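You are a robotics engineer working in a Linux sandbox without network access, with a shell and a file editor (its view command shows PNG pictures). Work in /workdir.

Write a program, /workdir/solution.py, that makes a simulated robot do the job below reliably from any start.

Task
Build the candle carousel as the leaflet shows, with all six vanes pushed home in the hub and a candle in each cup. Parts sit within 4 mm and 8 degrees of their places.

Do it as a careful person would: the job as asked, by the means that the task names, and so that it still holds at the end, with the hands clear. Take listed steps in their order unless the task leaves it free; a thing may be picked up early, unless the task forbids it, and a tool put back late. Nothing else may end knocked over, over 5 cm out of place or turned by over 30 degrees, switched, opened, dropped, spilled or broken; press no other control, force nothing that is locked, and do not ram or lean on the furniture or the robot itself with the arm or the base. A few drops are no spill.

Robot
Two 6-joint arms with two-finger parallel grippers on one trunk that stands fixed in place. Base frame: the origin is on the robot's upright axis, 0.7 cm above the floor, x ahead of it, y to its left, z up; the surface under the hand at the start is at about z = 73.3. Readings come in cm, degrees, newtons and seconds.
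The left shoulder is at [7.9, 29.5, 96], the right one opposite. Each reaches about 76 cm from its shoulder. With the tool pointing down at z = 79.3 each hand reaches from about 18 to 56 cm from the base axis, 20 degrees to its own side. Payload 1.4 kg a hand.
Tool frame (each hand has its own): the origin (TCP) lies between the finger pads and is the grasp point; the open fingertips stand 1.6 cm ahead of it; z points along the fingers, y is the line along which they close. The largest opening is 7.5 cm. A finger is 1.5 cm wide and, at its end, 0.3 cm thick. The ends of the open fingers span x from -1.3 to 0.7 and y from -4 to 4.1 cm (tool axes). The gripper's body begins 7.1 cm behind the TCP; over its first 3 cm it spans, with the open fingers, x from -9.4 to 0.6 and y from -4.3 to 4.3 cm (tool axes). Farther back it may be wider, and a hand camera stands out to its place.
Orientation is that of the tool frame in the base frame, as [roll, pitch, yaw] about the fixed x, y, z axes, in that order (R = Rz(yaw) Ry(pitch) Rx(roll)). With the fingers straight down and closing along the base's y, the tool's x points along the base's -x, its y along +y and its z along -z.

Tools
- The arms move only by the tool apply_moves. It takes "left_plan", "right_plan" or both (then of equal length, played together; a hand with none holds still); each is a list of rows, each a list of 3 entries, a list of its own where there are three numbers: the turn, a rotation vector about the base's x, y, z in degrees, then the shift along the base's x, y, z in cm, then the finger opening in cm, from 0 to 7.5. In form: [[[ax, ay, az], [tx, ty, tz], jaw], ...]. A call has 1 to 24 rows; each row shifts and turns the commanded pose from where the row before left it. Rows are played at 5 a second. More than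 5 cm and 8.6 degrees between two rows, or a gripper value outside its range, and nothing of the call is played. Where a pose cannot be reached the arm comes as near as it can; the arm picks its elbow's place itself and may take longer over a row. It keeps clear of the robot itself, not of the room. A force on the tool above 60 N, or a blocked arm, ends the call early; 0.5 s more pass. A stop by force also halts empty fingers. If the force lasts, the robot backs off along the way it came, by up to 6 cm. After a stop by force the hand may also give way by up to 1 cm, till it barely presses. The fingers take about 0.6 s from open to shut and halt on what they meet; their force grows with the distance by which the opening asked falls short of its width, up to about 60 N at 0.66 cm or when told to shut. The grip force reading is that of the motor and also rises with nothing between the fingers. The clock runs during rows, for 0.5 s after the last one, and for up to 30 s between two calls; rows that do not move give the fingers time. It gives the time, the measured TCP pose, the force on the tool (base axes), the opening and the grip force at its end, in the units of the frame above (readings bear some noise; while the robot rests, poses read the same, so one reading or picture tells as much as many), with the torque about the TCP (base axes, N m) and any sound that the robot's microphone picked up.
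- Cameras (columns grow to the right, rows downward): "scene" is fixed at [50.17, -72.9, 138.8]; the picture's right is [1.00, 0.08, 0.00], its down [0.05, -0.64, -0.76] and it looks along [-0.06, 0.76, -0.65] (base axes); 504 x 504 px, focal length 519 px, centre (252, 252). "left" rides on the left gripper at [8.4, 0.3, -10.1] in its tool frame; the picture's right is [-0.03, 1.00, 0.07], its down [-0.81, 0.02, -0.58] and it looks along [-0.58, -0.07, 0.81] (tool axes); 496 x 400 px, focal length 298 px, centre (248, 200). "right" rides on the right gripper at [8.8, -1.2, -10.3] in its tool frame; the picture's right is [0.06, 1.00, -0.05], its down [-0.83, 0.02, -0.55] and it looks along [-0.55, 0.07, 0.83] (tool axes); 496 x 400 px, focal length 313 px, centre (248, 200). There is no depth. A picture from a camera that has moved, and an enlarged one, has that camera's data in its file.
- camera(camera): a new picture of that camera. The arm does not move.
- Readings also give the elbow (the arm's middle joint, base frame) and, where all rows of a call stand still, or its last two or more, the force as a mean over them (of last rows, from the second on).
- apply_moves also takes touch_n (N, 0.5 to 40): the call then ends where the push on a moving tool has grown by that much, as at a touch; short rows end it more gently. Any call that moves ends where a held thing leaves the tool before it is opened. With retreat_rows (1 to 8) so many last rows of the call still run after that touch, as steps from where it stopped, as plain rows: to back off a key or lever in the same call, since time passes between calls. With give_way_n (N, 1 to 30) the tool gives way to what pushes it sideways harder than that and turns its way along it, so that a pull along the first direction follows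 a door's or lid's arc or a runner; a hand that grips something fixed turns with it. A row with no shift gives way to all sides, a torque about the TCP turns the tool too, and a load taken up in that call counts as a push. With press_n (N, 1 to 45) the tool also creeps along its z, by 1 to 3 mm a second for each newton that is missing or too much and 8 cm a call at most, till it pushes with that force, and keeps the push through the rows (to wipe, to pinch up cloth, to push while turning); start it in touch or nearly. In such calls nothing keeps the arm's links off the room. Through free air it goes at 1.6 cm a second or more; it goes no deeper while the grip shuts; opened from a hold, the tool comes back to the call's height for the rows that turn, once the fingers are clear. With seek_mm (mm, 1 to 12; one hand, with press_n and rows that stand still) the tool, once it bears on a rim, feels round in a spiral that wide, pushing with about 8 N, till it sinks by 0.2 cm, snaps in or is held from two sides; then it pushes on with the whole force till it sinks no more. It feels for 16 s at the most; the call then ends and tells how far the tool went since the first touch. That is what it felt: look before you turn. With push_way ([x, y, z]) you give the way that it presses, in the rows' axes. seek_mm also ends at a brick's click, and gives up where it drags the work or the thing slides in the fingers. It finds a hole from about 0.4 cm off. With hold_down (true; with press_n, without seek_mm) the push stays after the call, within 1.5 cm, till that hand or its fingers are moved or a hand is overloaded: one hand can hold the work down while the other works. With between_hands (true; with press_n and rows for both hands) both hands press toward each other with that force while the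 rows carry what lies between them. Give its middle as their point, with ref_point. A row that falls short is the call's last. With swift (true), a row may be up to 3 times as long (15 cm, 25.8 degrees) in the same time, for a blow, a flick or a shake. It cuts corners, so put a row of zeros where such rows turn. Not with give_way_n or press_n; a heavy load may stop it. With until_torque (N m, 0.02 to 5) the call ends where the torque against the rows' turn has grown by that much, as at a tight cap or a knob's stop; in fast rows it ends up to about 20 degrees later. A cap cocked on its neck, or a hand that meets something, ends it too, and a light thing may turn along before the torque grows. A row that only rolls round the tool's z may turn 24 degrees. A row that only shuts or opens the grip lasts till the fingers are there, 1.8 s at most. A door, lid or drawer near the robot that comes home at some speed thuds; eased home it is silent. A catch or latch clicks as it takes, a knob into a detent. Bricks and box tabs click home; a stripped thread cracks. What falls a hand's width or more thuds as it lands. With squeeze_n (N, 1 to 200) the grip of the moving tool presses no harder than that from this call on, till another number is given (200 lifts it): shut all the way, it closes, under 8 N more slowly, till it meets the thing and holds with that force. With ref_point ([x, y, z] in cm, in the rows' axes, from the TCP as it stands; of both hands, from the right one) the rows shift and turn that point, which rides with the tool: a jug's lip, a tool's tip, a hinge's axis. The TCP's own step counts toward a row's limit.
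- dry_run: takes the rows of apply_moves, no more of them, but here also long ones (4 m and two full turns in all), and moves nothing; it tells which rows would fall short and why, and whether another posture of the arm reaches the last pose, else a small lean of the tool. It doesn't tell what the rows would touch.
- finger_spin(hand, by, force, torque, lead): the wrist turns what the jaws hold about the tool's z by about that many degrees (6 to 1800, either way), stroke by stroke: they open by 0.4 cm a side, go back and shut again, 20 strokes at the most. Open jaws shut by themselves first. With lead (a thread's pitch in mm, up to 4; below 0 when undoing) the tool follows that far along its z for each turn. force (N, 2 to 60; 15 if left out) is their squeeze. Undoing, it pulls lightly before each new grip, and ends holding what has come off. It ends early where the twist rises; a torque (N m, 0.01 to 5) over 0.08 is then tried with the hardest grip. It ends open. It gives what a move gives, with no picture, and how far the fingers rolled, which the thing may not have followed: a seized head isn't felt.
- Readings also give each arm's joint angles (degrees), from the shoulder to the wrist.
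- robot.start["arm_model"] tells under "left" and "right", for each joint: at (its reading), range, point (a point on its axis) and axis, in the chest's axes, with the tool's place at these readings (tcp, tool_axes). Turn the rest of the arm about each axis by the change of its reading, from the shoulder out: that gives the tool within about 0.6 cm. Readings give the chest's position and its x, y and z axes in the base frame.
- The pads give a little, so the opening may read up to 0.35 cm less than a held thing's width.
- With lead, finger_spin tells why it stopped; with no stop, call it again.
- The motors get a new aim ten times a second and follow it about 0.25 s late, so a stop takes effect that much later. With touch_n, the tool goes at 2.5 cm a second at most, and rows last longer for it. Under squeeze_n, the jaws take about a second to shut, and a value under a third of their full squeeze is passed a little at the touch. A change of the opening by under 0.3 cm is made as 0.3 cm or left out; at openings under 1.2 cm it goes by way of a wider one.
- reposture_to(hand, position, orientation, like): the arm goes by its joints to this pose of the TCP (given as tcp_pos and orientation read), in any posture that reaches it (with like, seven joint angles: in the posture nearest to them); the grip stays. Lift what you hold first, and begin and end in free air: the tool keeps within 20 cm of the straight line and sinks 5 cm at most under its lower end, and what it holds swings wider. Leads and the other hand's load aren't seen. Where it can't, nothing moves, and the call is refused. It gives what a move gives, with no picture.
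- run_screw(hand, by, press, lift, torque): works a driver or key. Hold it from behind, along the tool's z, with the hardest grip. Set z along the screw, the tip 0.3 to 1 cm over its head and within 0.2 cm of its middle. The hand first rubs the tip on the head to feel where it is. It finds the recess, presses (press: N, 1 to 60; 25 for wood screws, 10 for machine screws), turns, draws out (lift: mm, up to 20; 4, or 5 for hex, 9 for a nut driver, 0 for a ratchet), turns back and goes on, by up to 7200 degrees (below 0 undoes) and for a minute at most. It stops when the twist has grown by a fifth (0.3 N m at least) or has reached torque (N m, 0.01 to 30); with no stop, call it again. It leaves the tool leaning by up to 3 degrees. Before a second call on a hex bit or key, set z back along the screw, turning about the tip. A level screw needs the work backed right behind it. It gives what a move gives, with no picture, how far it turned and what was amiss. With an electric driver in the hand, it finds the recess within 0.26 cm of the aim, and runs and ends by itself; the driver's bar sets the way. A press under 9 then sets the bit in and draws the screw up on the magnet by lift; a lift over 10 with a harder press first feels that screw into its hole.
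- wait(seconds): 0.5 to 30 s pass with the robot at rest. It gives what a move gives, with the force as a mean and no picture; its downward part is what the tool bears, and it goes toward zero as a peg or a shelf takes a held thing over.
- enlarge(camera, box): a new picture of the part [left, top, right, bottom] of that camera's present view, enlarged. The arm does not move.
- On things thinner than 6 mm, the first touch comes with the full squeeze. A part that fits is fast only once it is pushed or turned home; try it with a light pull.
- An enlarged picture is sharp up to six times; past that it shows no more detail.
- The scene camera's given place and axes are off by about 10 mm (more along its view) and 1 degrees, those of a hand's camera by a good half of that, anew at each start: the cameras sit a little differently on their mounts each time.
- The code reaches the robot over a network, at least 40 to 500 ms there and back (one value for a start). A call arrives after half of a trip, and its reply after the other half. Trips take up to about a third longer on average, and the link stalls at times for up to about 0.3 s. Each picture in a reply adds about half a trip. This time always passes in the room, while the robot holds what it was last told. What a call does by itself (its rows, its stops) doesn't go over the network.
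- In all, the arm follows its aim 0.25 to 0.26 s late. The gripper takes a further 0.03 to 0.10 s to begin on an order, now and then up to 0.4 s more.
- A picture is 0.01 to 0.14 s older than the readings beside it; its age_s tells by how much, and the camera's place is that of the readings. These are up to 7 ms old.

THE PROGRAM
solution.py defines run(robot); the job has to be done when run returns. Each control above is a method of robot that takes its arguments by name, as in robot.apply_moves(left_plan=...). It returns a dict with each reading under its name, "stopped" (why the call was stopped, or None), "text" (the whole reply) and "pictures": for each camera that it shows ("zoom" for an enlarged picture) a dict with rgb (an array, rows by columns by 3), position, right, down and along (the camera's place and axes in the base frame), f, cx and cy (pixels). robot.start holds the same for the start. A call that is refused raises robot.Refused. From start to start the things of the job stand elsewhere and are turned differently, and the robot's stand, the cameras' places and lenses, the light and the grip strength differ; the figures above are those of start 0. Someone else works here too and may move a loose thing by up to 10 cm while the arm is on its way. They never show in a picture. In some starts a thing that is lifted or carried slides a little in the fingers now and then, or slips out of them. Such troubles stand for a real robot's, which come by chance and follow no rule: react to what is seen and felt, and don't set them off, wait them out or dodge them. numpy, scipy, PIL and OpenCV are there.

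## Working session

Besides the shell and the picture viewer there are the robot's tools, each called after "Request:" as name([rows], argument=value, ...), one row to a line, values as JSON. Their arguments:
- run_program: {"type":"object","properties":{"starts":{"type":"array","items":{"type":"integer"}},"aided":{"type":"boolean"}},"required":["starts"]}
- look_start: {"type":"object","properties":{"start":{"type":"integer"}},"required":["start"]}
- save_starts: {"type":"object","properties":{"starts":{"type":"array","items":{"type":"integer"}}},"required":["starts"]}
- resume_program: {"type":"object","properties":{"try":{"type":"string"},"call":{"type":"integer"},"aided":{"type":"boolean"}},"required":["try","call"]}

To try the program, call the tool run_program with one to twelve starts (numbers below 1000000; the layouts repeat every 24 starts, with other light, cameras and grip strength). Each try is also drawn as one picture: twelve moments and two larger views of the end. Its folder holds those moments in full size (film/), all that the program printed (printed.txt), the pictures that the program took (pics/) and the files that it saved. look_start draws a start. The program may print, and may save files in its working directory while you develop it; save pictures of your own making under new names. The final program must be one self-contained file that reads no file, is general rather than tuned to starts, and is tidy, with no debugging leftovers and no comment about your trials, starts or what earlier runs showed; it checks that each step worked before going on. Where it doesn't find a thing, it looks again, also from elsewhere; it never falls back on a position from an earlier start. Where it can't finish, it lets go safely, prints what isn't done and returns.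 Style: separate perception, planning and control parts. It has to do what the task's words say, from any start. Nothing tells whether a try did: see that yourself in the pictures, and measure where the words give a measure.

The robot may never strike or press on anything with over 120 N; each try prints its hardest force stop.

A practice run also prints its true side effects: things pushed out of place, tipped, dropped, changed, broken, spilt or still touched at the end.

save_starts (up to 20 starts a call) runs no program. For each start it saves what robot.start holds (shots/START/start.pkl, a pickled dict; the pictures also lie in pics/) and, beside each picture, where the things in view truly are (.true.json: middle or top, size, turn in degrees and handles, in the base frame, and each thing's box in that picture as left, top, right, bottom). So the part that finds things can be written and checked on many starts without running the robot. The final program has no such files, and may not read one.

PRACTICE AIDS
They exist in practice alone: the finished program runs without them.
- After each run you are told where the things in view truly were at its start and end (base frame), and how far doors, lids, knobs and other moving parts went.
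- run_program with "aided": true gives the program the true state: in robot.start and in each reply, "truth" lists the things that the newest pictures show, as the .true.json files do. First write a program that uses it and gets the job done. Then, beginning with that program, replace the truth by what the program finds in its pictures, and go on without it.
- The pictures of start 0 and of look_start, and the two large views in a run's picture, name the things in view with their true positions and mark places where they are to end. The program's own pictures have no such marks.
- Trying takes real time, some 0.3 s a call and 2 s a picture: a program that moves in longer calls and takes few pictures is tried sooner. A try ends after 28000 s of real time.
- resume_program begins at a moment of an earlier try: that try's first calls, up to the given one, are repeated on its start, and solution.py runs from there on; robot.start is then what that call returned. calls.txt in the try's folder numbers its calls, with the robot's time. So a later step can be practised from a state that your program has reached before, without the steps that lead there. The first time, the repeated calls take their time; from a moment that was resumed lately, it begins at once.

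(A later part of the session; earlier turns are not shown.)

```bash
cd /workdir; grep -v "see .*True\|see .*None\|glide\|steer.*True" runs/015_start7/log.txt | cut -c1-130 | tail -n +16 | head -90; tail -qn 3 runs/015*/log.txt
```

```text
82 169s   * turntable released [-0.01 -0.01  0.04  0.12 -0.08 -0.54] base [-0.02 -0.04] F [-4.1, 2.0, -1.8] [4.3, 1.3, 1.7]
82 169s CHECKPOINT a post scale 1.0023
83 171s  TAKE left post [53.97 41.53 83.37] cost 0.2 tilt 20 yaw 1 [-0.33  0.    0.56]
91 182s    grip 0 1.52 39.2
108 215s   * post at 0.25 [ 0.23 -0.15  0.64 -0.12 -0.42  0.53] base [ 0.02 -0.03] F [-2.3, 2.3, -1.7] [1.5, 0.5, -0.3]
111 219s   * post at -0.4 [ 0.07 -0.03  0.01  0.23  0.09 -0.11] base [ 0.02 -0.01] F [-2.5, 1.4, -0.8] [1.3, 0.5, 0.1]
114 228s   * post shaken [-0.02  0.03 -0.97  0.25  0.01 -0.02] base [ 0.03 -0.06] F [-1.0, 0.3, 0.3] [1.0, -0.3, 1.1]
115 234s   * post pushed 2 [-0.02 -0.05 -0.07  0.08 -0.01  0.05] base [ 0.03 -0.06] F [-3.2, 1.6, 1.0] [1.9, 0.6, -0.3]
117 237s   * post seen [-0.01  0.01 -0.02  0.17 -0.11  0.24] base [ 0.06 -0.06] F [-3.2, 1.6, 1.0] [1.9, 0.6, -0.3]
118 245s   * post pushed 6 [ 0.02 -0.03 -0.06  0.13 -0.13 -0.07] base [ 0.06 -0.06] F [1.1, -1.6, 5.1] [1.5, 0.4, 0.5]
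120 247s   * post seen [ 0.04 -0.01 -0.03  0.16 -0.18  0.12] base [ 0.06 -0.06] F [1.1, -1.6, 5.1] [1.5, 0.4, 0.5]
121 257s   * post pushed 14 [-0.11  0.02 -0.26  0.17  0.06  0.1 ] base [ 0.06 -0.06] F [0.1, 0.2, 12.5] [1.7, 0.3, -0.2]
123 259s   * post seen [ 0.06  0.01 -0.07  0.19 -0.29 -0.22] base [ 0.04 -0.16] F [0.1, 0.2, 12.5] [1.7, 0.3, -0.2]
125 268s    grip 3.04 3.01 0.1
128 272s   * post released [ 0.03 -0.03  0.01 -0.04 -0.07 -0.57] base [ 0.06 -0.11] F [-4.6, 4.2, -2.0] [1.0, -0.3, -0.2]
128 272s CHECKPOINT a post scale 1.0038
129 274s  TAKE left post [53.52 47.4  83.33] cost 0.1 tilt 20 yaw 37 [-0.33  0.    0.56]
142 291s    grip 0 1.54 38.4
154 314s   * post at 0.25 [0.02 0.04 0.22 0.17 0.27 0.43] base [0.08 0.03] F [-2.0, 1.6, -0.6] [0.3, 0.5, 0.2]
164 330s   * post at -0.4 [ 0.    0.06 -0.18  0.26  0.6   0.57] base [0.08 0.03] F [-0.8, 0.7, -0.8] [0.7, 1.2, -1.1]
167 339s   * post shaken [-0.07  0.03 -0.79  0.12  0.16 -0.09] base [0.08 0.02] F [-0.7, 0.0, -1.2] [1.0, 1.6, 0.1]
168 346s   * post pushed 2 [-0.11  0.05 -0.04  0.1   0.07 -0.09] base [0.08 0.02] F [-2.8, 1.1, 0.3] [0.1, -0.1, -1.3]
170 348s   * post seen [-0.06  0.   -0.01  0.   -0.06 -0.34] base [0.06 0.01] F [-2.8, 1.1, 0.3] [0.1, -0.1, -1.3]
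171 357s   * post pushed 6 [-0.1   0.02 -0.02  0.02  0.02 -0.03] base [0.06 0.01] F [0.1, 0.0, 4.2] [0.2, 0.7, -0.3]
173 359s   * post seen [-0.05  0.   -0.01  0.01  0.   -0.23] base [0.06 0.01] F [0.1, 0.0, 4.2] [0.2, 0.7, -0.3]
174 369s   * post pushed 14 [-0.16  0.06 -0.22  0.14  0.39 -0.  ] base [0.06 0.01] F [-0.4, -1.0, 12.0] [2.2, 1.2, -0.2]
176 371s   * post seen [-0.05 -0.01 -0.05  0.03  0.2  -0.05] base [ 0.02 -0.05] F [-0.4, -1.0, 12.0] [2.2, 1.2, -0.2]
178 379s    grip 3.05 3.04 0.0
181 382s   * post released [-0.05  0.01  0.    0.07  0.08  0.15] base [ 0.08 -0.02] F [0.2, 0.2, -1.1] [1.7, -0.4, -1.3]
181 382s CHECKPOINT the bridge scale 1.0036
182 384s  TAKE left bridge [36.38 41.07 75.7 ] cost 7.0 tilt 15 yaw 90 [0.03 0.   1.49]
192 402s    grip 0 2.46 33.8
197 424s     see left bridge False q0.28 n161 s6 [ 0.02  0.18 -0.04  0.53 -0.86  0.32]
198 426s     see right bridge False q0.63 n140 s89 [ 0.09 -0.48  0.05 -6.58 -1.51  5.22]
209 454s    steer 10 False 36.4->19.0 [-4.51  1.76 -0.42  4.86 11.14 -0.71]
210 455s     see left turntable False q0.44 n176 s56 [-0.62 -0.05 -0.29 -0.07  0.54  0.24]
210 455s     see left bridge False q0.29 n164 s8 [ 0.01  0.19 -0.09  0.31 -0.87  0.62]
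211 456s     see right turntable False q0.44 n334 s18 [ 0.49 -0.19 -0.1   0.1   0.21  0.11]
211 456s     see right bridge False q0.18 n202 s1 [-0.03 -0.1   0.   -0.57  0.01 -0.06]
221 472s    steer 10 False 90.8->83.7 [-4.3   1.77  0.07  4.46  9.61 -0.45]
222 474s   * bridge at 0.25 [  5.76  -2.38   1.72  -6.29 -14.04   0.31] base [ 0.01 -0.39] F [-1.5, 1.3, 0.0] [-1.9, -0.6, -2.0]
223 474s     see left turntable False q0.32 n177 s10 [-0.03  0.16 -0.04 -0.01 -0.07  0.56]
223 475s     see left bridge False q0.34 n156 s18 [ 0.02  0.22 -0.19 -2.92 -0.58  0.61]
224 476s     see right turntable False q0.47 n333 s24 [ 0.4  -0.14 -0.1   0.18  0.03 -0.32]
224 476s     see right bridge False q0.18 n206 s6 [-0.08 -0.32  0.02 -0.18 -0.5  -0.55]
234 502s    steer 10 False 108.8->8.8 [-0.63  0.25  5.93 -0.61 -2.16 -0.25]
235 506s   * bridge at -0.4 [ 0.63 -0.25 -6.14  0.65  2.25  0.25] base [ 0.02 -0.39] F [5.0, -2.3, 0.8] [-1.2, -1.1, -1.9]
237 514s     see left bridge False q0.24 n157 s8 [ 0.02  0.18 -0.03  1.07 -0.94  0.48]
238 516s     see right post False q0.24 n158 s20 [ 0.16 -0.05  0.08 -0.02 -0.94  0.31]
238 516s     see right bridge False q0.23 n189 s2 [-0.02  0.09  0.03 -0.99 -0.44  0.61]
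239 521s   * bridge at 0.25 [ 0.08 -0.05  0.74  0.19  0.08 -0.19] base [ 0.02 -0.42] F [-4.6, 1.4, -0.9] [-1.3, -0.7, -1.5]
240 521s     see left bridge False q0.24 n155 s5 [-0.    0.01 -0.14 -0.61 -0.83  0.52]
241 523s     see right post False q0.30 n161 s26 [ 0.17 -0.05  0.05  0.02 -0.96  0.16]
241 523s     see right bridge False q0.22 n191 s4 [ 0.13  0.11  0.07 -0.98 -0.71  0.64]
242 529s   * bridge at -0.4 [ 0.23 -0.44  0.56 -0.72  0.23 -0.28] base [ 0.02 -0.42] F [-5.3, 1.8, -0.6] [-2.5, -0.7, -1.6]
245 539s   * bridge shaken [ 1.29 -0.39  0.56 13.7   3.58  0.05] base [ 0.   -0.91] F [4.4, -1.4, 5.5] [-0.1, -0.1, -2.6]
249 559s     see right post False q0.18 n143 s1 [ 0.04 -0.02 -0.02  0.02  0.15  0.04]
249 559s     see right post False q0.96 n157 s198 [ 0.86 -0.14 -0.08 -0.1  -3.48  1.1 ]
250 564s   * bridge at 0.25 [ 0.18 -0.11  0.37  0.39  0.27 -0.03] base [ 0.01 -0.98] F [-2.4, 1.2, -2.1] [-2.1, -0.3, -1.2]
252 566s     see right post False q0.26 n142 s11 [-0.26 -0.08 -0.04  0.08 -0.03 -0.12]
252 566s     see right post False q0.97 n159 s181 [ 0.92 -0.19 -0.11  0.01 -0.85  0.49]
257 584s   * bridge at -0.4 [ 0.14 -0.26  0.1   0.09  0.89 -0.26] base [ 0.02 -0.98] F [-1.9, -0.4, -0.8] [-1.6, -0.6, -1.6]
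260 594s   * bridge shaken [ 1.37 -0.21  0.01 -0.27 -0.82 -0.48] base [-0.09 -1.98] F [0.8, -0.1, 2.6] [-1.3, 0.1, -1.7]
264 604s     see right post False q0.26 n141 s5 [-0.16 -0.05 -0.01  0.06 -0.1  -0.1 ]
264 604s     see right post False q0.07 n159 s1 [ 0.06 -0.    0.01 -0.    0.22 -0.05]
272 622s   * bridge at 0.25 [ 0.02 -0.02  0.25 -0.33  0.29  0.11] base [-0.08 -1.98] F [-4.8, 0.6, -3.3] [-2.0, -0.9, -1.5]
284 656s    steer 10 False 15.7->0.9 [-0.04 -0.01 -0.87 -0.15 -1.73 -0.13]
285 661s   * bridge at -0.4 [ 0.21 -0.29  0.05 -0.19  2.88 -0.02] base [-0.13 -2.44] F [-2.3, 1.9, -1.1] [-1.0, -1.2, -1.2]
288 670s   * bridge shaken [ 1.29  0.19 -0.   -0.09 -0.73 -0.4 ] base [-0.17 -3.41] F [-1.0, 0.3, 2.3] [-1.5, -0.7, -1.4]
305 724s   * bridge at 0.25 [ 0.36 -0.12  0.33 -0.47  1.09 -0.09] base [-0.15 -3.69] F [-3.0, 0.5, -2.9] [-1.5, -1.3, -1.6]
310 741s   * bridge at -0.4 [ 0.3  -0.2   0.07 -0.24  3.48  0.25] base [-0.17 -3.9 ] F [-1.2, 0.5, 0.3] [-1.0, -0.3, -1.0]
313 749s   * bridge shaken [ 1.12  0.21  0.1  -0.18 -0.9   0.36] base [-0.13 -4.56] F [-0.2, 1.6, 1.1] [-1.6, -0.6, -1.6]
313 749s Traceback (most recent call last):
  File "/workdir/build/sol_065825.py", line 1654, in devrun
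    try: experiment(robot)
         ~~~~~~~~~~^^^^^^^
  File "/workdir/build/sol_065825.py", line 1660, in experiment
    checkpoint(j,s.name); j.fit(s)
                          ~~~~~^^^
  File "/workdir/build/sol_065825.py", line 1568, in fit
    self.insert(arm, part, grasp, seat, home)
    ~~~~~~~~~~~^^^^^^^^^^^^^^^^^^^^^^^^^^^^^^
  File "/workdir/build/sol_065825.py", line 1538, in insert
    self.enter(arm, part, grasp, mouth, way, guides, twist)
    ~~~~~~~~~~^^^^^^^^^^^^^^^^^^^^^^^^^^^^^^^^^^^^^^^^^^^^^
  File "/workdir/build/sol_065825.py", line 1509, in enter
    raise Trouble(f"the {part.kind} does not go in")
sol.Trouble: the bridge does not go in

313 749s END cpu 32 wait 718
sol.Trouble: no way to grasp the hub

298 719s END cpu 36 wait 683
sol.Trouble: the bridge does not go in

313 749s END cpu 32 wait 718
sol.Trouble: no way to grasp the bridge

178 391s END cpu 30 wait 361
```

```bash
cd /workdir && ls && wc -l src/*.py
```

```text
build
pics
runs
shots
solution.py
src
start0
tools
v
  189 src/a_geom.py
  134 src/b_shapes.py
  132 src/c_kit.py
   86 src/d_view.py
  127 src/e_fit.py
   99 src/f_belief.py
   93 src/g_world.py
  223 src/h_eyes.py
  209 src/i_plan.py
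  107 src/j_drive.py
  171 src/k_job.py
 1570 total
```

```bash
cd /workdir && cat src/a_geom.py src/b_shapes.py src/c_kit.py
```

```text
import itertools
from dataclasses import dataclass
from functools import cached_property, lru_cache

import cv2
import numpy as np
from scipy.linalg import block_diag
from scipy.sparse.csgraph import dijkstra
from scipy.spatial import ConvexHull, cKDTree
from scipy.spatial.transform import Rotation

# ----------------------------------------------------------------------------------------
# Geometry. Lengths are in cm and angles in degrees; a pose is a 4 x 4 matrix.
# ----------------------------------------------------------------------------------------

X, Y, Z = np.eye(3)


def unit(v):
    v = np.asarray(v, float)
    return v / np.maximum(np.linalg.norm(v, axis=-1, keepdims=True), 1e-12)


def length(v):
    return np.linalg.norm(v, axis=-1)


def wrap(angle, period=360.0):
    return (angle + period / 2) % period - period / 2


def skew(v):
    return np.array([[0, -v[2], v[1]], [v[2], 0, -v[0]], [-v[1], v[0], 0]])


def rot(vector):
    """Rotation matrix of a rotation vector."""
    vector = np.radians(vector)
    angle = max(np.sqrt(vector @ vector), 1e-9)
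    k = skew(vector / angle)
    return np.eye(3) + np.sin(angle) * k + (1 - np.cos(angle)) * k @ k


def rotvec(matrix):
    return Rotation.from_matrix(matrix[..., :3, :3]).as_rotvec(degrees=True)


def pose(rotation=None, position=(0, 0, 0)):
    out = np.eye(4)
    if rotation is not None:
        out[:3, :3] = rotation
    out[:3, 3] = position
    return out


def shift(x=0.0, y=0.0, z=0.0):
    return pose(None, (x, y, z))


def turn(vector, about=(0, 0, 0)):
    """Pose that turns by a rotation vector about a point."""
    r = rot(vector)
    return pose(r, np.asarray(about) - r @ about)


def inverse(p):
    return np.linalg.inv(p)


def apply(p, points):
    """Points moved by a pose, or by each pose of a stack."""
    moved = np.asarray(points) @ np.swapaxes(p[..., :3, :3], -1, -2)
    return moved + (p[..., None, :3, 3] if np.ndim(points) > 1 else p[..., :3, 3])


def heading(v):
    return np.degrees(np.arctan2(v[..., 1], v[..., 0]))


def level(angle):
    """Level unit vector with the given heading."""
    a = np.radians(angle)
    return np.stack([np.cos(a), np.sin(a), np.zeros_like(a)], -1)


def angle_between(a, b):
    return np.degrees(np.arccos(np.clip(np.sum(unit(a) * unit(b), -1), -1, 1)))


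def nudge(p, step):
    """Shift a pose by step[:3] and turn it about its own origin by step[3:], in outer axes."""
    return pose(rot(step[3:]) @ p[:3, :3], p[:3, 3] + step[:3])


def gap(a, b):
    """The nudge that takes pose a to pose b."""
    return np.r_[b[:3, 3] - a[:3, 3], rotvec(b[:3, :3] @ a[:3, :3].T)]


def between(a, b, share):
    return nudge(a, gap(a, b) * share)


def carry(arm, axes=np.eye(3)):
    """Matrix that restates a nudge for a point at the given arm, and then in other axes."""
    return np.block([[axes, -axes @ np.radians(skew(arm))], [np.zeros((3, 3)), axes]])


def pointing(position, yaw=0.0, tilt=0.0):
    """Tool pose with the fingers down, then raised by `tilt` toward the heading `yaw`."""
    return pose(rot(yaw * Z) @ rot((180 - tilt) * Y), position)


class Kinematics:
    """Closed-form kinematics of one arm. Joints: pan, shoulder, elbow, pitch, roll, spin."""

    def __init__(self, model, chest):
        points, axes = np.array(model["point"]), np.array(model["axis"])
        at, limits = np.array(model["at"]), np.array(model["range"])
        wrist = points[5] + axes[5] * ((points[6] - points[5]) @ axes[5])
        forearm = points[4] - points[3]
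        outward = np.cross(axes[1], Z)
        self.shoulder = np.r_[points[0, :2], points[1, 2]] + chest
        self.offset = (points[1] - points[0]) @ outward
        self.upper = length(points[3] - points[1])
        self.fore = length(forearm)
        self.link = length(wrist - points[4])
        self.bend = at[1] + at[3] - np.degrees(np.arctan2(forearm @ outward, forearm[2]))
        self.wrist_in_tool = np.array(model["tool_axes"]) @ (wrist - model["tcp"])
        self.limits = np.array([[-110, 110], limits[1], [self.bend, limits[3, 1]], limits[4],
                                limits[5] - 90, limits[6]])

    def chain(self, q):
        """Shoulder, elbow, pitch joint and wrist positions, and the tool's pose."""
        q = np.radians(np.asarray(q, float))[..., None]
        out = np.cos(q[..., 0, :]) * X + np.sin(q[..., 0, :]) * Y
        side = np.cross(Z, out)

        def along(angle):
            return np.sin(angle) * out + np.cos(angle) * Z

        shoulder = self.shoulder + self.offset * out
        elbow = shoulder + self.upper * along(q[..., 1, :])
        pitch = elbow + self.fore * along(q[..., 1, :] + q[..., 2, :] - np.radians(self.bend))
        link = along(q[..., 1:4, :].sum(-2))
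        wrist = pitch + self.link * link
        z = np.cos(q[..., 4, :]) * link + np.sin(q[..., 4, :]) * side
        neutral = np.cross(side, link)
        x = np.cos(q[..., 5, :]) * neutral + np.sin(q[..., 5, :]) * np.cross(z, neutral)
        tool = np.zeros(z.shape[:-1] + (4, 4))
        tool[..., :3, :3] = np.stack([x, np.cross(z, x), z], -1)
        tool[..., :3, 3] = wrist - tool[..., :3, :3] @ self.wrist_in_tool
        tool[..., 3, 3] = 1
        return shoulder, elbow, pitch, wrist, tool

    def forward(self, q):
        return self.chain(q)[-1]

    def jacobian(self, q, point=(0, 0, 0)):
        """The nudge of a point of the tool for one degree of each joint."""
        here, *others = self.forward(q + np.vstack([np.zeros(6), 0.01 * np.eye(6)])) @ shift(*point)
        return np.array([gap(here, other) for other in others]).T / 0.01

    def solve(self, tool):
        """Joint angles for tool poses; out of reach, the elbow comes out beyond its limit."""
        x, z = tool[..., :3, 0], tool[..., :3, 2]
        wrist = tool[..., :3, 3] + tool[..., :3, :3] @ self.wrist_in_tool - self.shoulder
        pan = heading(wrist)
        out, side = level(pan), level(pan + 90)
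        link_angle = np.arctan2(-np.sum(z * out, -1), -z[..., 2]) + np.pi
        link = np.sin(link_angle)[..., None] * out + np.cos(link_angle)[..., None] * Z
        neutral = np.cross(side, link)
        spin = np.arctan2(np.sum(x * np.cross(z, neutral), -1), np.sum(x * neutral, -1))
        reach = np.sum(wrist * out, -1) - self.offset - self.link * np.sin(link_angle)
        rise = wrist[..., 2] - self.link * np.cos(link_angle)
        cosine = (reach**2 + rise**2 - self.upper**2 - self.fore**2) / (2 * self.upper * self.fore)
        elbow = np.arccos(np.clip(cosine, -1, 1)) - np.sqrt(2 * np.maximum(cosine - 1, 0))
        shoulder = np.arctan2(reach, rise) - np.arctan2(
            self.fore * np.sin(elbow), self.upper + self.fore * np.cos(elbow))
        elbow = elbow + np.radians(self.bend)
        roll = np.arcsin(np.clip(np.sum(z * side, -1), -1, 1))
        return np.degrees(np.stack(
            [np.radians(pan), shoulder, elbow, link_angle - shoulder - elbow, roll, spin], -1))

    def room(self, q):
        """Each joint's distance from its nearer limit."""
        return np.minimum(q - self.limits[:, 0], self.limits[:, 1] - q)


# ----------------------------------------------------------------------------------------
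# Models: the shapes of the kit's parts and of the hand.
# ----------------------------------------------------------------------------------------

PLAIN, WOOD, WAX, RED, GREEN, WHITE, BRASS, BROWN, GREY = range(9)


def spaced(a, b, step):
    """Evenly spaced points between two points, the ends left out."""
    a, b = np.asarray(a, float), np.asarray(b, float)
    n = max(1, int(round(length(b - a) / step)))
    return a + (b - a) * ((np.arange(n) + 0.5) / n)[:, None]


def block(xs, ys, zs):
    return np.array(list(itertools.product(xs, ys, zs)), float)


def thinned(points, step):
    return points[np.unique(np.round(points / step), axis=0, return_index=True)[1]]


class Shape:
    """A union of convex solids, with the edges that a camera can see on it."""

    def __init__(self, step=0.25):
        self.step = step
        self.edges = np.zeros((0, 14))  # point, direction, two face normals, crease flag, paint
        self.flanks = np.zeros((0, 7))  # axis point, radius, normal (radial, axial), paint
        self.planes = np.zeros((0, 4))
        self.firsts = []
        self.triangles = []
        self.corners = np.zeros((0, 3))
        self.middle, self.radius = np.zeros(3), 0.0

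    def _add_edges(self, points, *rest):
        columns = [np.broadcast_to(c, (len(points), np.shape(c)[-1])) for c in rest]
        self.edges = np.vstack([self.edges, np.hstack([points] + columns)])

    def solid(self, corners):
        """Add a convex solid that hides and obstructs, but has no edges to be matched."""
        hull = ConvexHull(corners)
        self.firsts.append(len(self.planes))
        self.planes = np.vstack([self.planes, np.unique(hull.equations.round(5), axis=0)])
        self.triangles += list(hull.points[hull.simplices])
        self.corners = np.vstack([self.corners, hull.points[hull.vertices]])
        self.middle = (self.corners.min(0) + self.corners.max(0)) / 2
        self.radius = length(self.corners - self.middle).max()
        return self

    def faceted(self, corners, paint, creases=True):
        hull = ConvexHull(corners)
        for a, others in enumerate(hull.neighbors):
            for b in others[others > a]:
                na, nb = hull.equations[a, :3], hull.equations[b, :3]
                if na @ nb < 0.999:
                    p, q = hull.points[np.intersect1d(hull.simplices[a], hull.simplices[b])]
                    self._add_edges(spaced(p, q, self.step), unit(q - p), na, nb,
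                                    [creases and na @ nb < 0.3], [paint])
        return self.solid(corners)

    def turned(self, profile, paint, at=(0, 0, 0), creases=()):
        """Add a body of revolution; the profile lists (radius, height) from the bottom up."""
        profile = np.array([(0, profile[0][1]), *profile, (0, profile[-1][1])], float)
        normals = unit(np.diff(profile, axis=0))[:, ::-1] * (1, -1)
        for i, (r, z) in enumerate(profile[1:-1]):
            count = max(8, int(2 * np.pi * r / self.step))
            out = level(np.arange(count) * 360 / count)
            na, nb = (n[0] * out + n[1] * Z for n in normals[i:i + 2])
            self._add_edges(at + r * out + z * Z, np.cross(Z, out), na, nb, [i in creases], [paint])
        ring = level(np.arange(0, 360, 15 if profile[:, 0].max() > 3 else 36))
        for a, b, normal in zip(profile, profile[1:], normals):
            if normal[0] > 0.1:
                self.solid(np.vstack([at + r * ring + z * Z for r, z in (a, b)]))
                rows = [[*(at + z * Z), r, *normal, paint] for r, z in spaced(a, b, self.step)]
                self.flanks = np.vstack([self.flanks, rows])
        return self

    def mark(self, line, *normals, paint=PLAIN):
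        """Add a visible line on one face, such as the rim of a hole, or between two faces."""
        for p, q in zip(line, line[1:]):
            self._add_edges(spaced(p, q, self.step), unit(q - p), normals[0], normals[-1],
                            [True], [paint])
        return self

    def hole(self, at, radius):
        return self.mark(at + radius * level(np.arange(0, 361, 20)), Z)

    @cached_property
    def cloud(self):
        """Points all over the surface."""
        points = [self.corners]
        for triangle in self.triangles:
            n = int(length(triangle - triangle[[1, 2, 0]]).max() / 0.4) + 1
            a, b = np.triu_indices(n + 1)
            points.append(np.c_[a, b - a, n - b] @ triangle / n)
        return thinned(np.vstack(points), 0.4)

    def outline(self, eye):
        """Visible edge points, their directions, outward normals (0 at creases) and paints."""
        e = self.edges
        sight = unit(eye - e[:, :3])
        a, b = np.sum(sight * e[:, 6:9], 1), np.sum(sight * e[:, 9:12], 1)
        rim = a * b < 0
        keep = rim | ((np.minimum(a, b) > 0.15) & (e[:, 12] > 0))
        found = [np.c_[e[:, :6], (e[:, 6:9] + e[:, 9:12]) * rim[:, None], e[:, 13]][keep]]
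        f = self.flanks
        sight = eye - f[:, :3]
        cosine = (f[:, 3] - f[:, 5] / f[:, 4] * sight[:, 2]) / (length(sight[:, :2]) + 1e-9)
        seen = np.abs(cosine) < 0.98
        f, azimuth, spread = f[seen], heading(sight[seen]), np.degrees(np.arccos(cosine[seen]))
        for out in (level(azimuth + spread), level(azimuth - spread)):
            found.append(np.c_[f[:, :3] + f[:, 3:4] * out, f[:, 4:5] * Z - f[:, 5:6] * out,
                               f[:, 4:5] * out + f[:, 5:6] * Z, f[:, 6]])
        found = np.vstack(found)
        found = found[~self.hides(found[:, :3], eye)]
        return found[:, :3], found[:, 3:6], found[:, 6:9], found[:, 9].astype(int)

    def hides(self, points, eye, grow=-0.015):
        """Which points have this shape between them and the eye."""
        start = points + 0.25 * unit(eye - points)
        a = (start @ self.planes[:, :3].T + self.planes[:, 3] - grow).astype(np.float32)
        slope = (self.planes @ np.r_[eye, 1] - grow).astype(np.float32) - a + np.float32(1e-7)
        share = -a / slope
        enter = np.maximum.reduceat(np.where(slope < 0, share, 0), self.firsts, axis=1)
        leave = np.minimum.reduceat(np.where(slope > 0, share, 1), self.firsts, axis=1)
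        return (np.maximum(enter, 0) < np.minimum(leave, 1)).any(1)

    def distance(self, points):
        """A lower bound on the distance of points from the shape, negative inside it."""
        outside = points @ self.planes[:, :3].T + self.planes[:, 3]
        return np.maximum.reduceat(outside, self.firsts, axis=-1).min(-1)


# The kit at unit size. Every part's z is up as it is built in; a vane's x runs from its tenon.
PLATE_TOP, PIN_TOP, CUP_TOP, CUP_FLOOR = 1.72, 3.3, 3.07, 1.97
CUPS = block((-5.01, 5.01), (-5.98, 5.98), (0,))
POST_SPACING = 6.935
POST_SHOULDERS, POST_TOP = (1.26, 14.75), 16.05
TURNTABLE_REST, SHAFT_TOP = 2.04, 18.66
BRIDGE_THICKNESS = 1.15
HUB_FLAT, HUB_THICKNESS = 2.5, 2.26
TENON = 1.225
BOARD_THICKNESS = 0.85
BOARD_SPAN = np.array([(-40.4, -17.9), (40.4, 12.0)])


def board_shape():
    """The board with its post holder and vane rests, the table, and the leaflet behind it."""
    shape = Shape().solid(block(*BOARD_SPAN.T, (-BOARD_THICKNESS, 0)))
    shape.solid(block((-36.6, -27.9), (5.3, 8.3), (0, 1.56)))
    for x, y in itertools.product((17.1, 31.0), (-11.7, -3.0, 5.7)):
        shape.solid(block((x - 2.8, x + 2.8), (y - 0.42, y + 0.42), (0, 1.38)))
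    table = block((-150, 150), (-150, 150), (-20, -BOARD_THICKNESS))
    leaflet = np.vstack([block((-26, 26), (16, 45), (-1,)), block((-26, 26), (29,), (26,))])
    return shape.solid(table).solid(leaflet)


def base_shape():
    shape = Shape(1.0).turned([(9.61, 0), (9.61, 1.5), (9.4, PLATE_TOP)], BROWN)
    shape.step = 0.3
    shape.turned([(0.29, PLATE_TOP), (0.29, 3.15), (0.15, PIN_TOP)], PLAIN)
    for cup in CUPS:
        shape.turned([(1.74, 1.92), (1.74, 1.97), (1.138, 1.97), (1.138, CUP_TOP)], BRASS, cup, [3])
        shape.hole(cup + (CUP_TOP - 0.08) * Z, 0.882)
    for x in (-POST_SPACING, POST_SPACING):
        shape.hole((x, 0, PLATE_TOP - 0.07), 0.44)
    return shape


def turntable_shape():
    shape = Shape(0.3).turned([(4.445, 0), (4.445, 1.51)], WHITE, creases=[1])
    shape.turned([(0.72, 1.51), (0.72, 10.4), (0.28, 10.79)], WOOD)
    shape.turned([(0.282, 10.79), (0.282, 18.5), (0.14, SHAFT_TOP)], BRASS)
    for angle in (90, 210, 330):
        shape.turned([(1.095, 2.18), (0.03, 6.44)], GREEN, 2.987 * level(angle))
    return shape


def candle_shape():
    return Shape(0.15).turned([(0.77, 0), (0.87, 0.1), (0.87, 4.79), (0.42, 5.25)], WAX)


def post_shape():
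    low, high = POST_SHOULDERS
    shape = Shape(0.25).turned(
        [(0.82, low), (0.82, 2.41), (0.605, 2.78), (0.79, 3.25), (0.615, 3.61), (0.806, 7.93),
         (0.65, 12.41), (0.81, 12.95), (0.64, 13.4), (0.82, 13.9), (0.82, high)], RED)
    shape.step = 0.15
    shape.turned([(0.32, 0), (0.44, 0.12), (0.44, low)], WOOD)
    return shape.turned([(0.44, high), (0.44, POST_TOP - 0.12), (0.32, POST_TOP)], WOOD)


def bridge_shape():
    shape = Shape().faceted(block((-8.28, 8.28), (-1.245, 1.245), (0, BRIDGE_THICKNESS)), GREEN)
    for x in (-POST_SPACING, POST_SPACING):
        shape.hole((x, 0, BRIDGE_THICKNESS - 0.08), 0.453)
    return shape.hole((0, 0, BRIDGE_THICKNESS - 0.13), 0.341)


def hub_shape():
    ring = level(np.arange(30, 360, 60)) * HUB_FLAT / np.cos(np.pi / 6)
    shape = Shape(0.15).faceted(np.vstack([ring, ring + HUB_THICKNESS * Z]), RED)
    shape.turned([(0.683, HUB_THICKNESS), (0.683, 3.43), (0.783, 3.83), (0.24, 4.66)], WOOD)
    socket = block((HUB_FLAT - 0.08,), (-0.427, 0.427), (-0.295, 0.295))[[0, 1, 3, 2, 0]]
    for angle in range(0, 360, 60):
        shape.mark((socket + HUB_THICKNESS / 2 * Z) @ rot(angle * Z).T, level(angle))
    return shape


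def vane_shape():
    shape = Shape(0.2).faceted(np.vstack([block((0,), (-0.32, 0.32), (-0.2, 0.2)), block(
        (0.12, TENON), (-0.42, 0.42), (-0.295, 0.295))]), WOOD)
    shape.faceted(block((TENON, 7.51), (-0.53, 0.53), (-0.46, 0.46)), WOOD)
    blade = np.vstack([block((x,), (-w, w), (-0.06, 0.06))
                       for x, w in ((4.08, 1.08), (10.275, 2.135), (11.24, 1.165))])
    return shape.faceted(blade @ rot(27 * X).T, WOOD, creases=False)


SHAPES = {"board": board_shape(), "base": base_shape(), "turntable": turntable_shape(),
          "candle": candle_shape(), "post": post_shape(), "bridge": bridge_shape(),
          "hub": hub_shape(), "vane": vane_shape()}


# A finger in the tool's frame: for each z, the x of its back edge and the y of its two faces.
FINGER = np.array([(-6.1, -7.7, 0.36, 2.38), (-5.0, -6.63, 0.31, 2.35), (-1.0, -3.06, 0.12, 0.74),
                   (1.55, -0.58, 0.0, 0.31), (1.68, -0.4, 0.0, 0.25)])
FINGER_FRONT = 0.61


def finger_edges(opening, side):
    """A finger's inner back, inner front and outer front edges, from the root to the tip."""
    z, back, inner, outer = FINGER.T
    front = np.full(len(z), FINGER_FRONT)
    return [np.c_[x, side * (y + opening / 2), z]
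            for x, y in ((back, inner), (0.49 - 0.025 * z, inner), (front, outer))]


@lru_cache(64)
def hand_shape(opening):
    shape = Shape(0.2).solid(block((-9.4, 0.9), (-6, 6), (-17, -5.9)))
    for side in (1, -1):
        back, front, outer = finger_edges(opening, side)
        for rows in (slice(0, 3), slice(2, 5)):
            shape.solid(np.vstack([back[rows], front[rows], outer[rows]]))
        shape.mark(back, -side * Y, -X, paint=GREY).mark(outer, X, side * Y - X, paint=GREY)
        shape.mark(front[1:3], X, -side * Y)
        shape.mark(np.array([back[-1], front[-1], outer[-1]]), X, Z, paint=GREY)
    return shape


@lru_cache(64)
def hand_balls(opening):
    """Balls (centre and radius) that stand for the gripper when clearances are checked."""
    balls = []
    for side, z in itertools.product((1, -1), (1.6, 1.1, 0.5, -0.2, -1, -2, -3, -4, -5)):
        back, inner, outer = (np.interp(z, FINGER[:, 0], column) for column in FINGER.T[1:])
        radius = (outer - inner) / 2
        count = int((FINGER_FRONT - back) / (0.4 + radius)) + 2
        balls += [(x, side * (opening / 2 + inner + radius), z, radius)
                  for x in np.linspace(back + radius, FINGER_FRONT - radius, count)]
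    balls += [(*at, 1.7) for at in block((-8, -5.6, -3.2, -0.8), (-3.3, -1.1, 1.1, 3.3), (-7.9,))]
    balls += [(-4.4, 0, z, 3.8) for z in (-11, -14, -17)]
    return np.array(balls)
```

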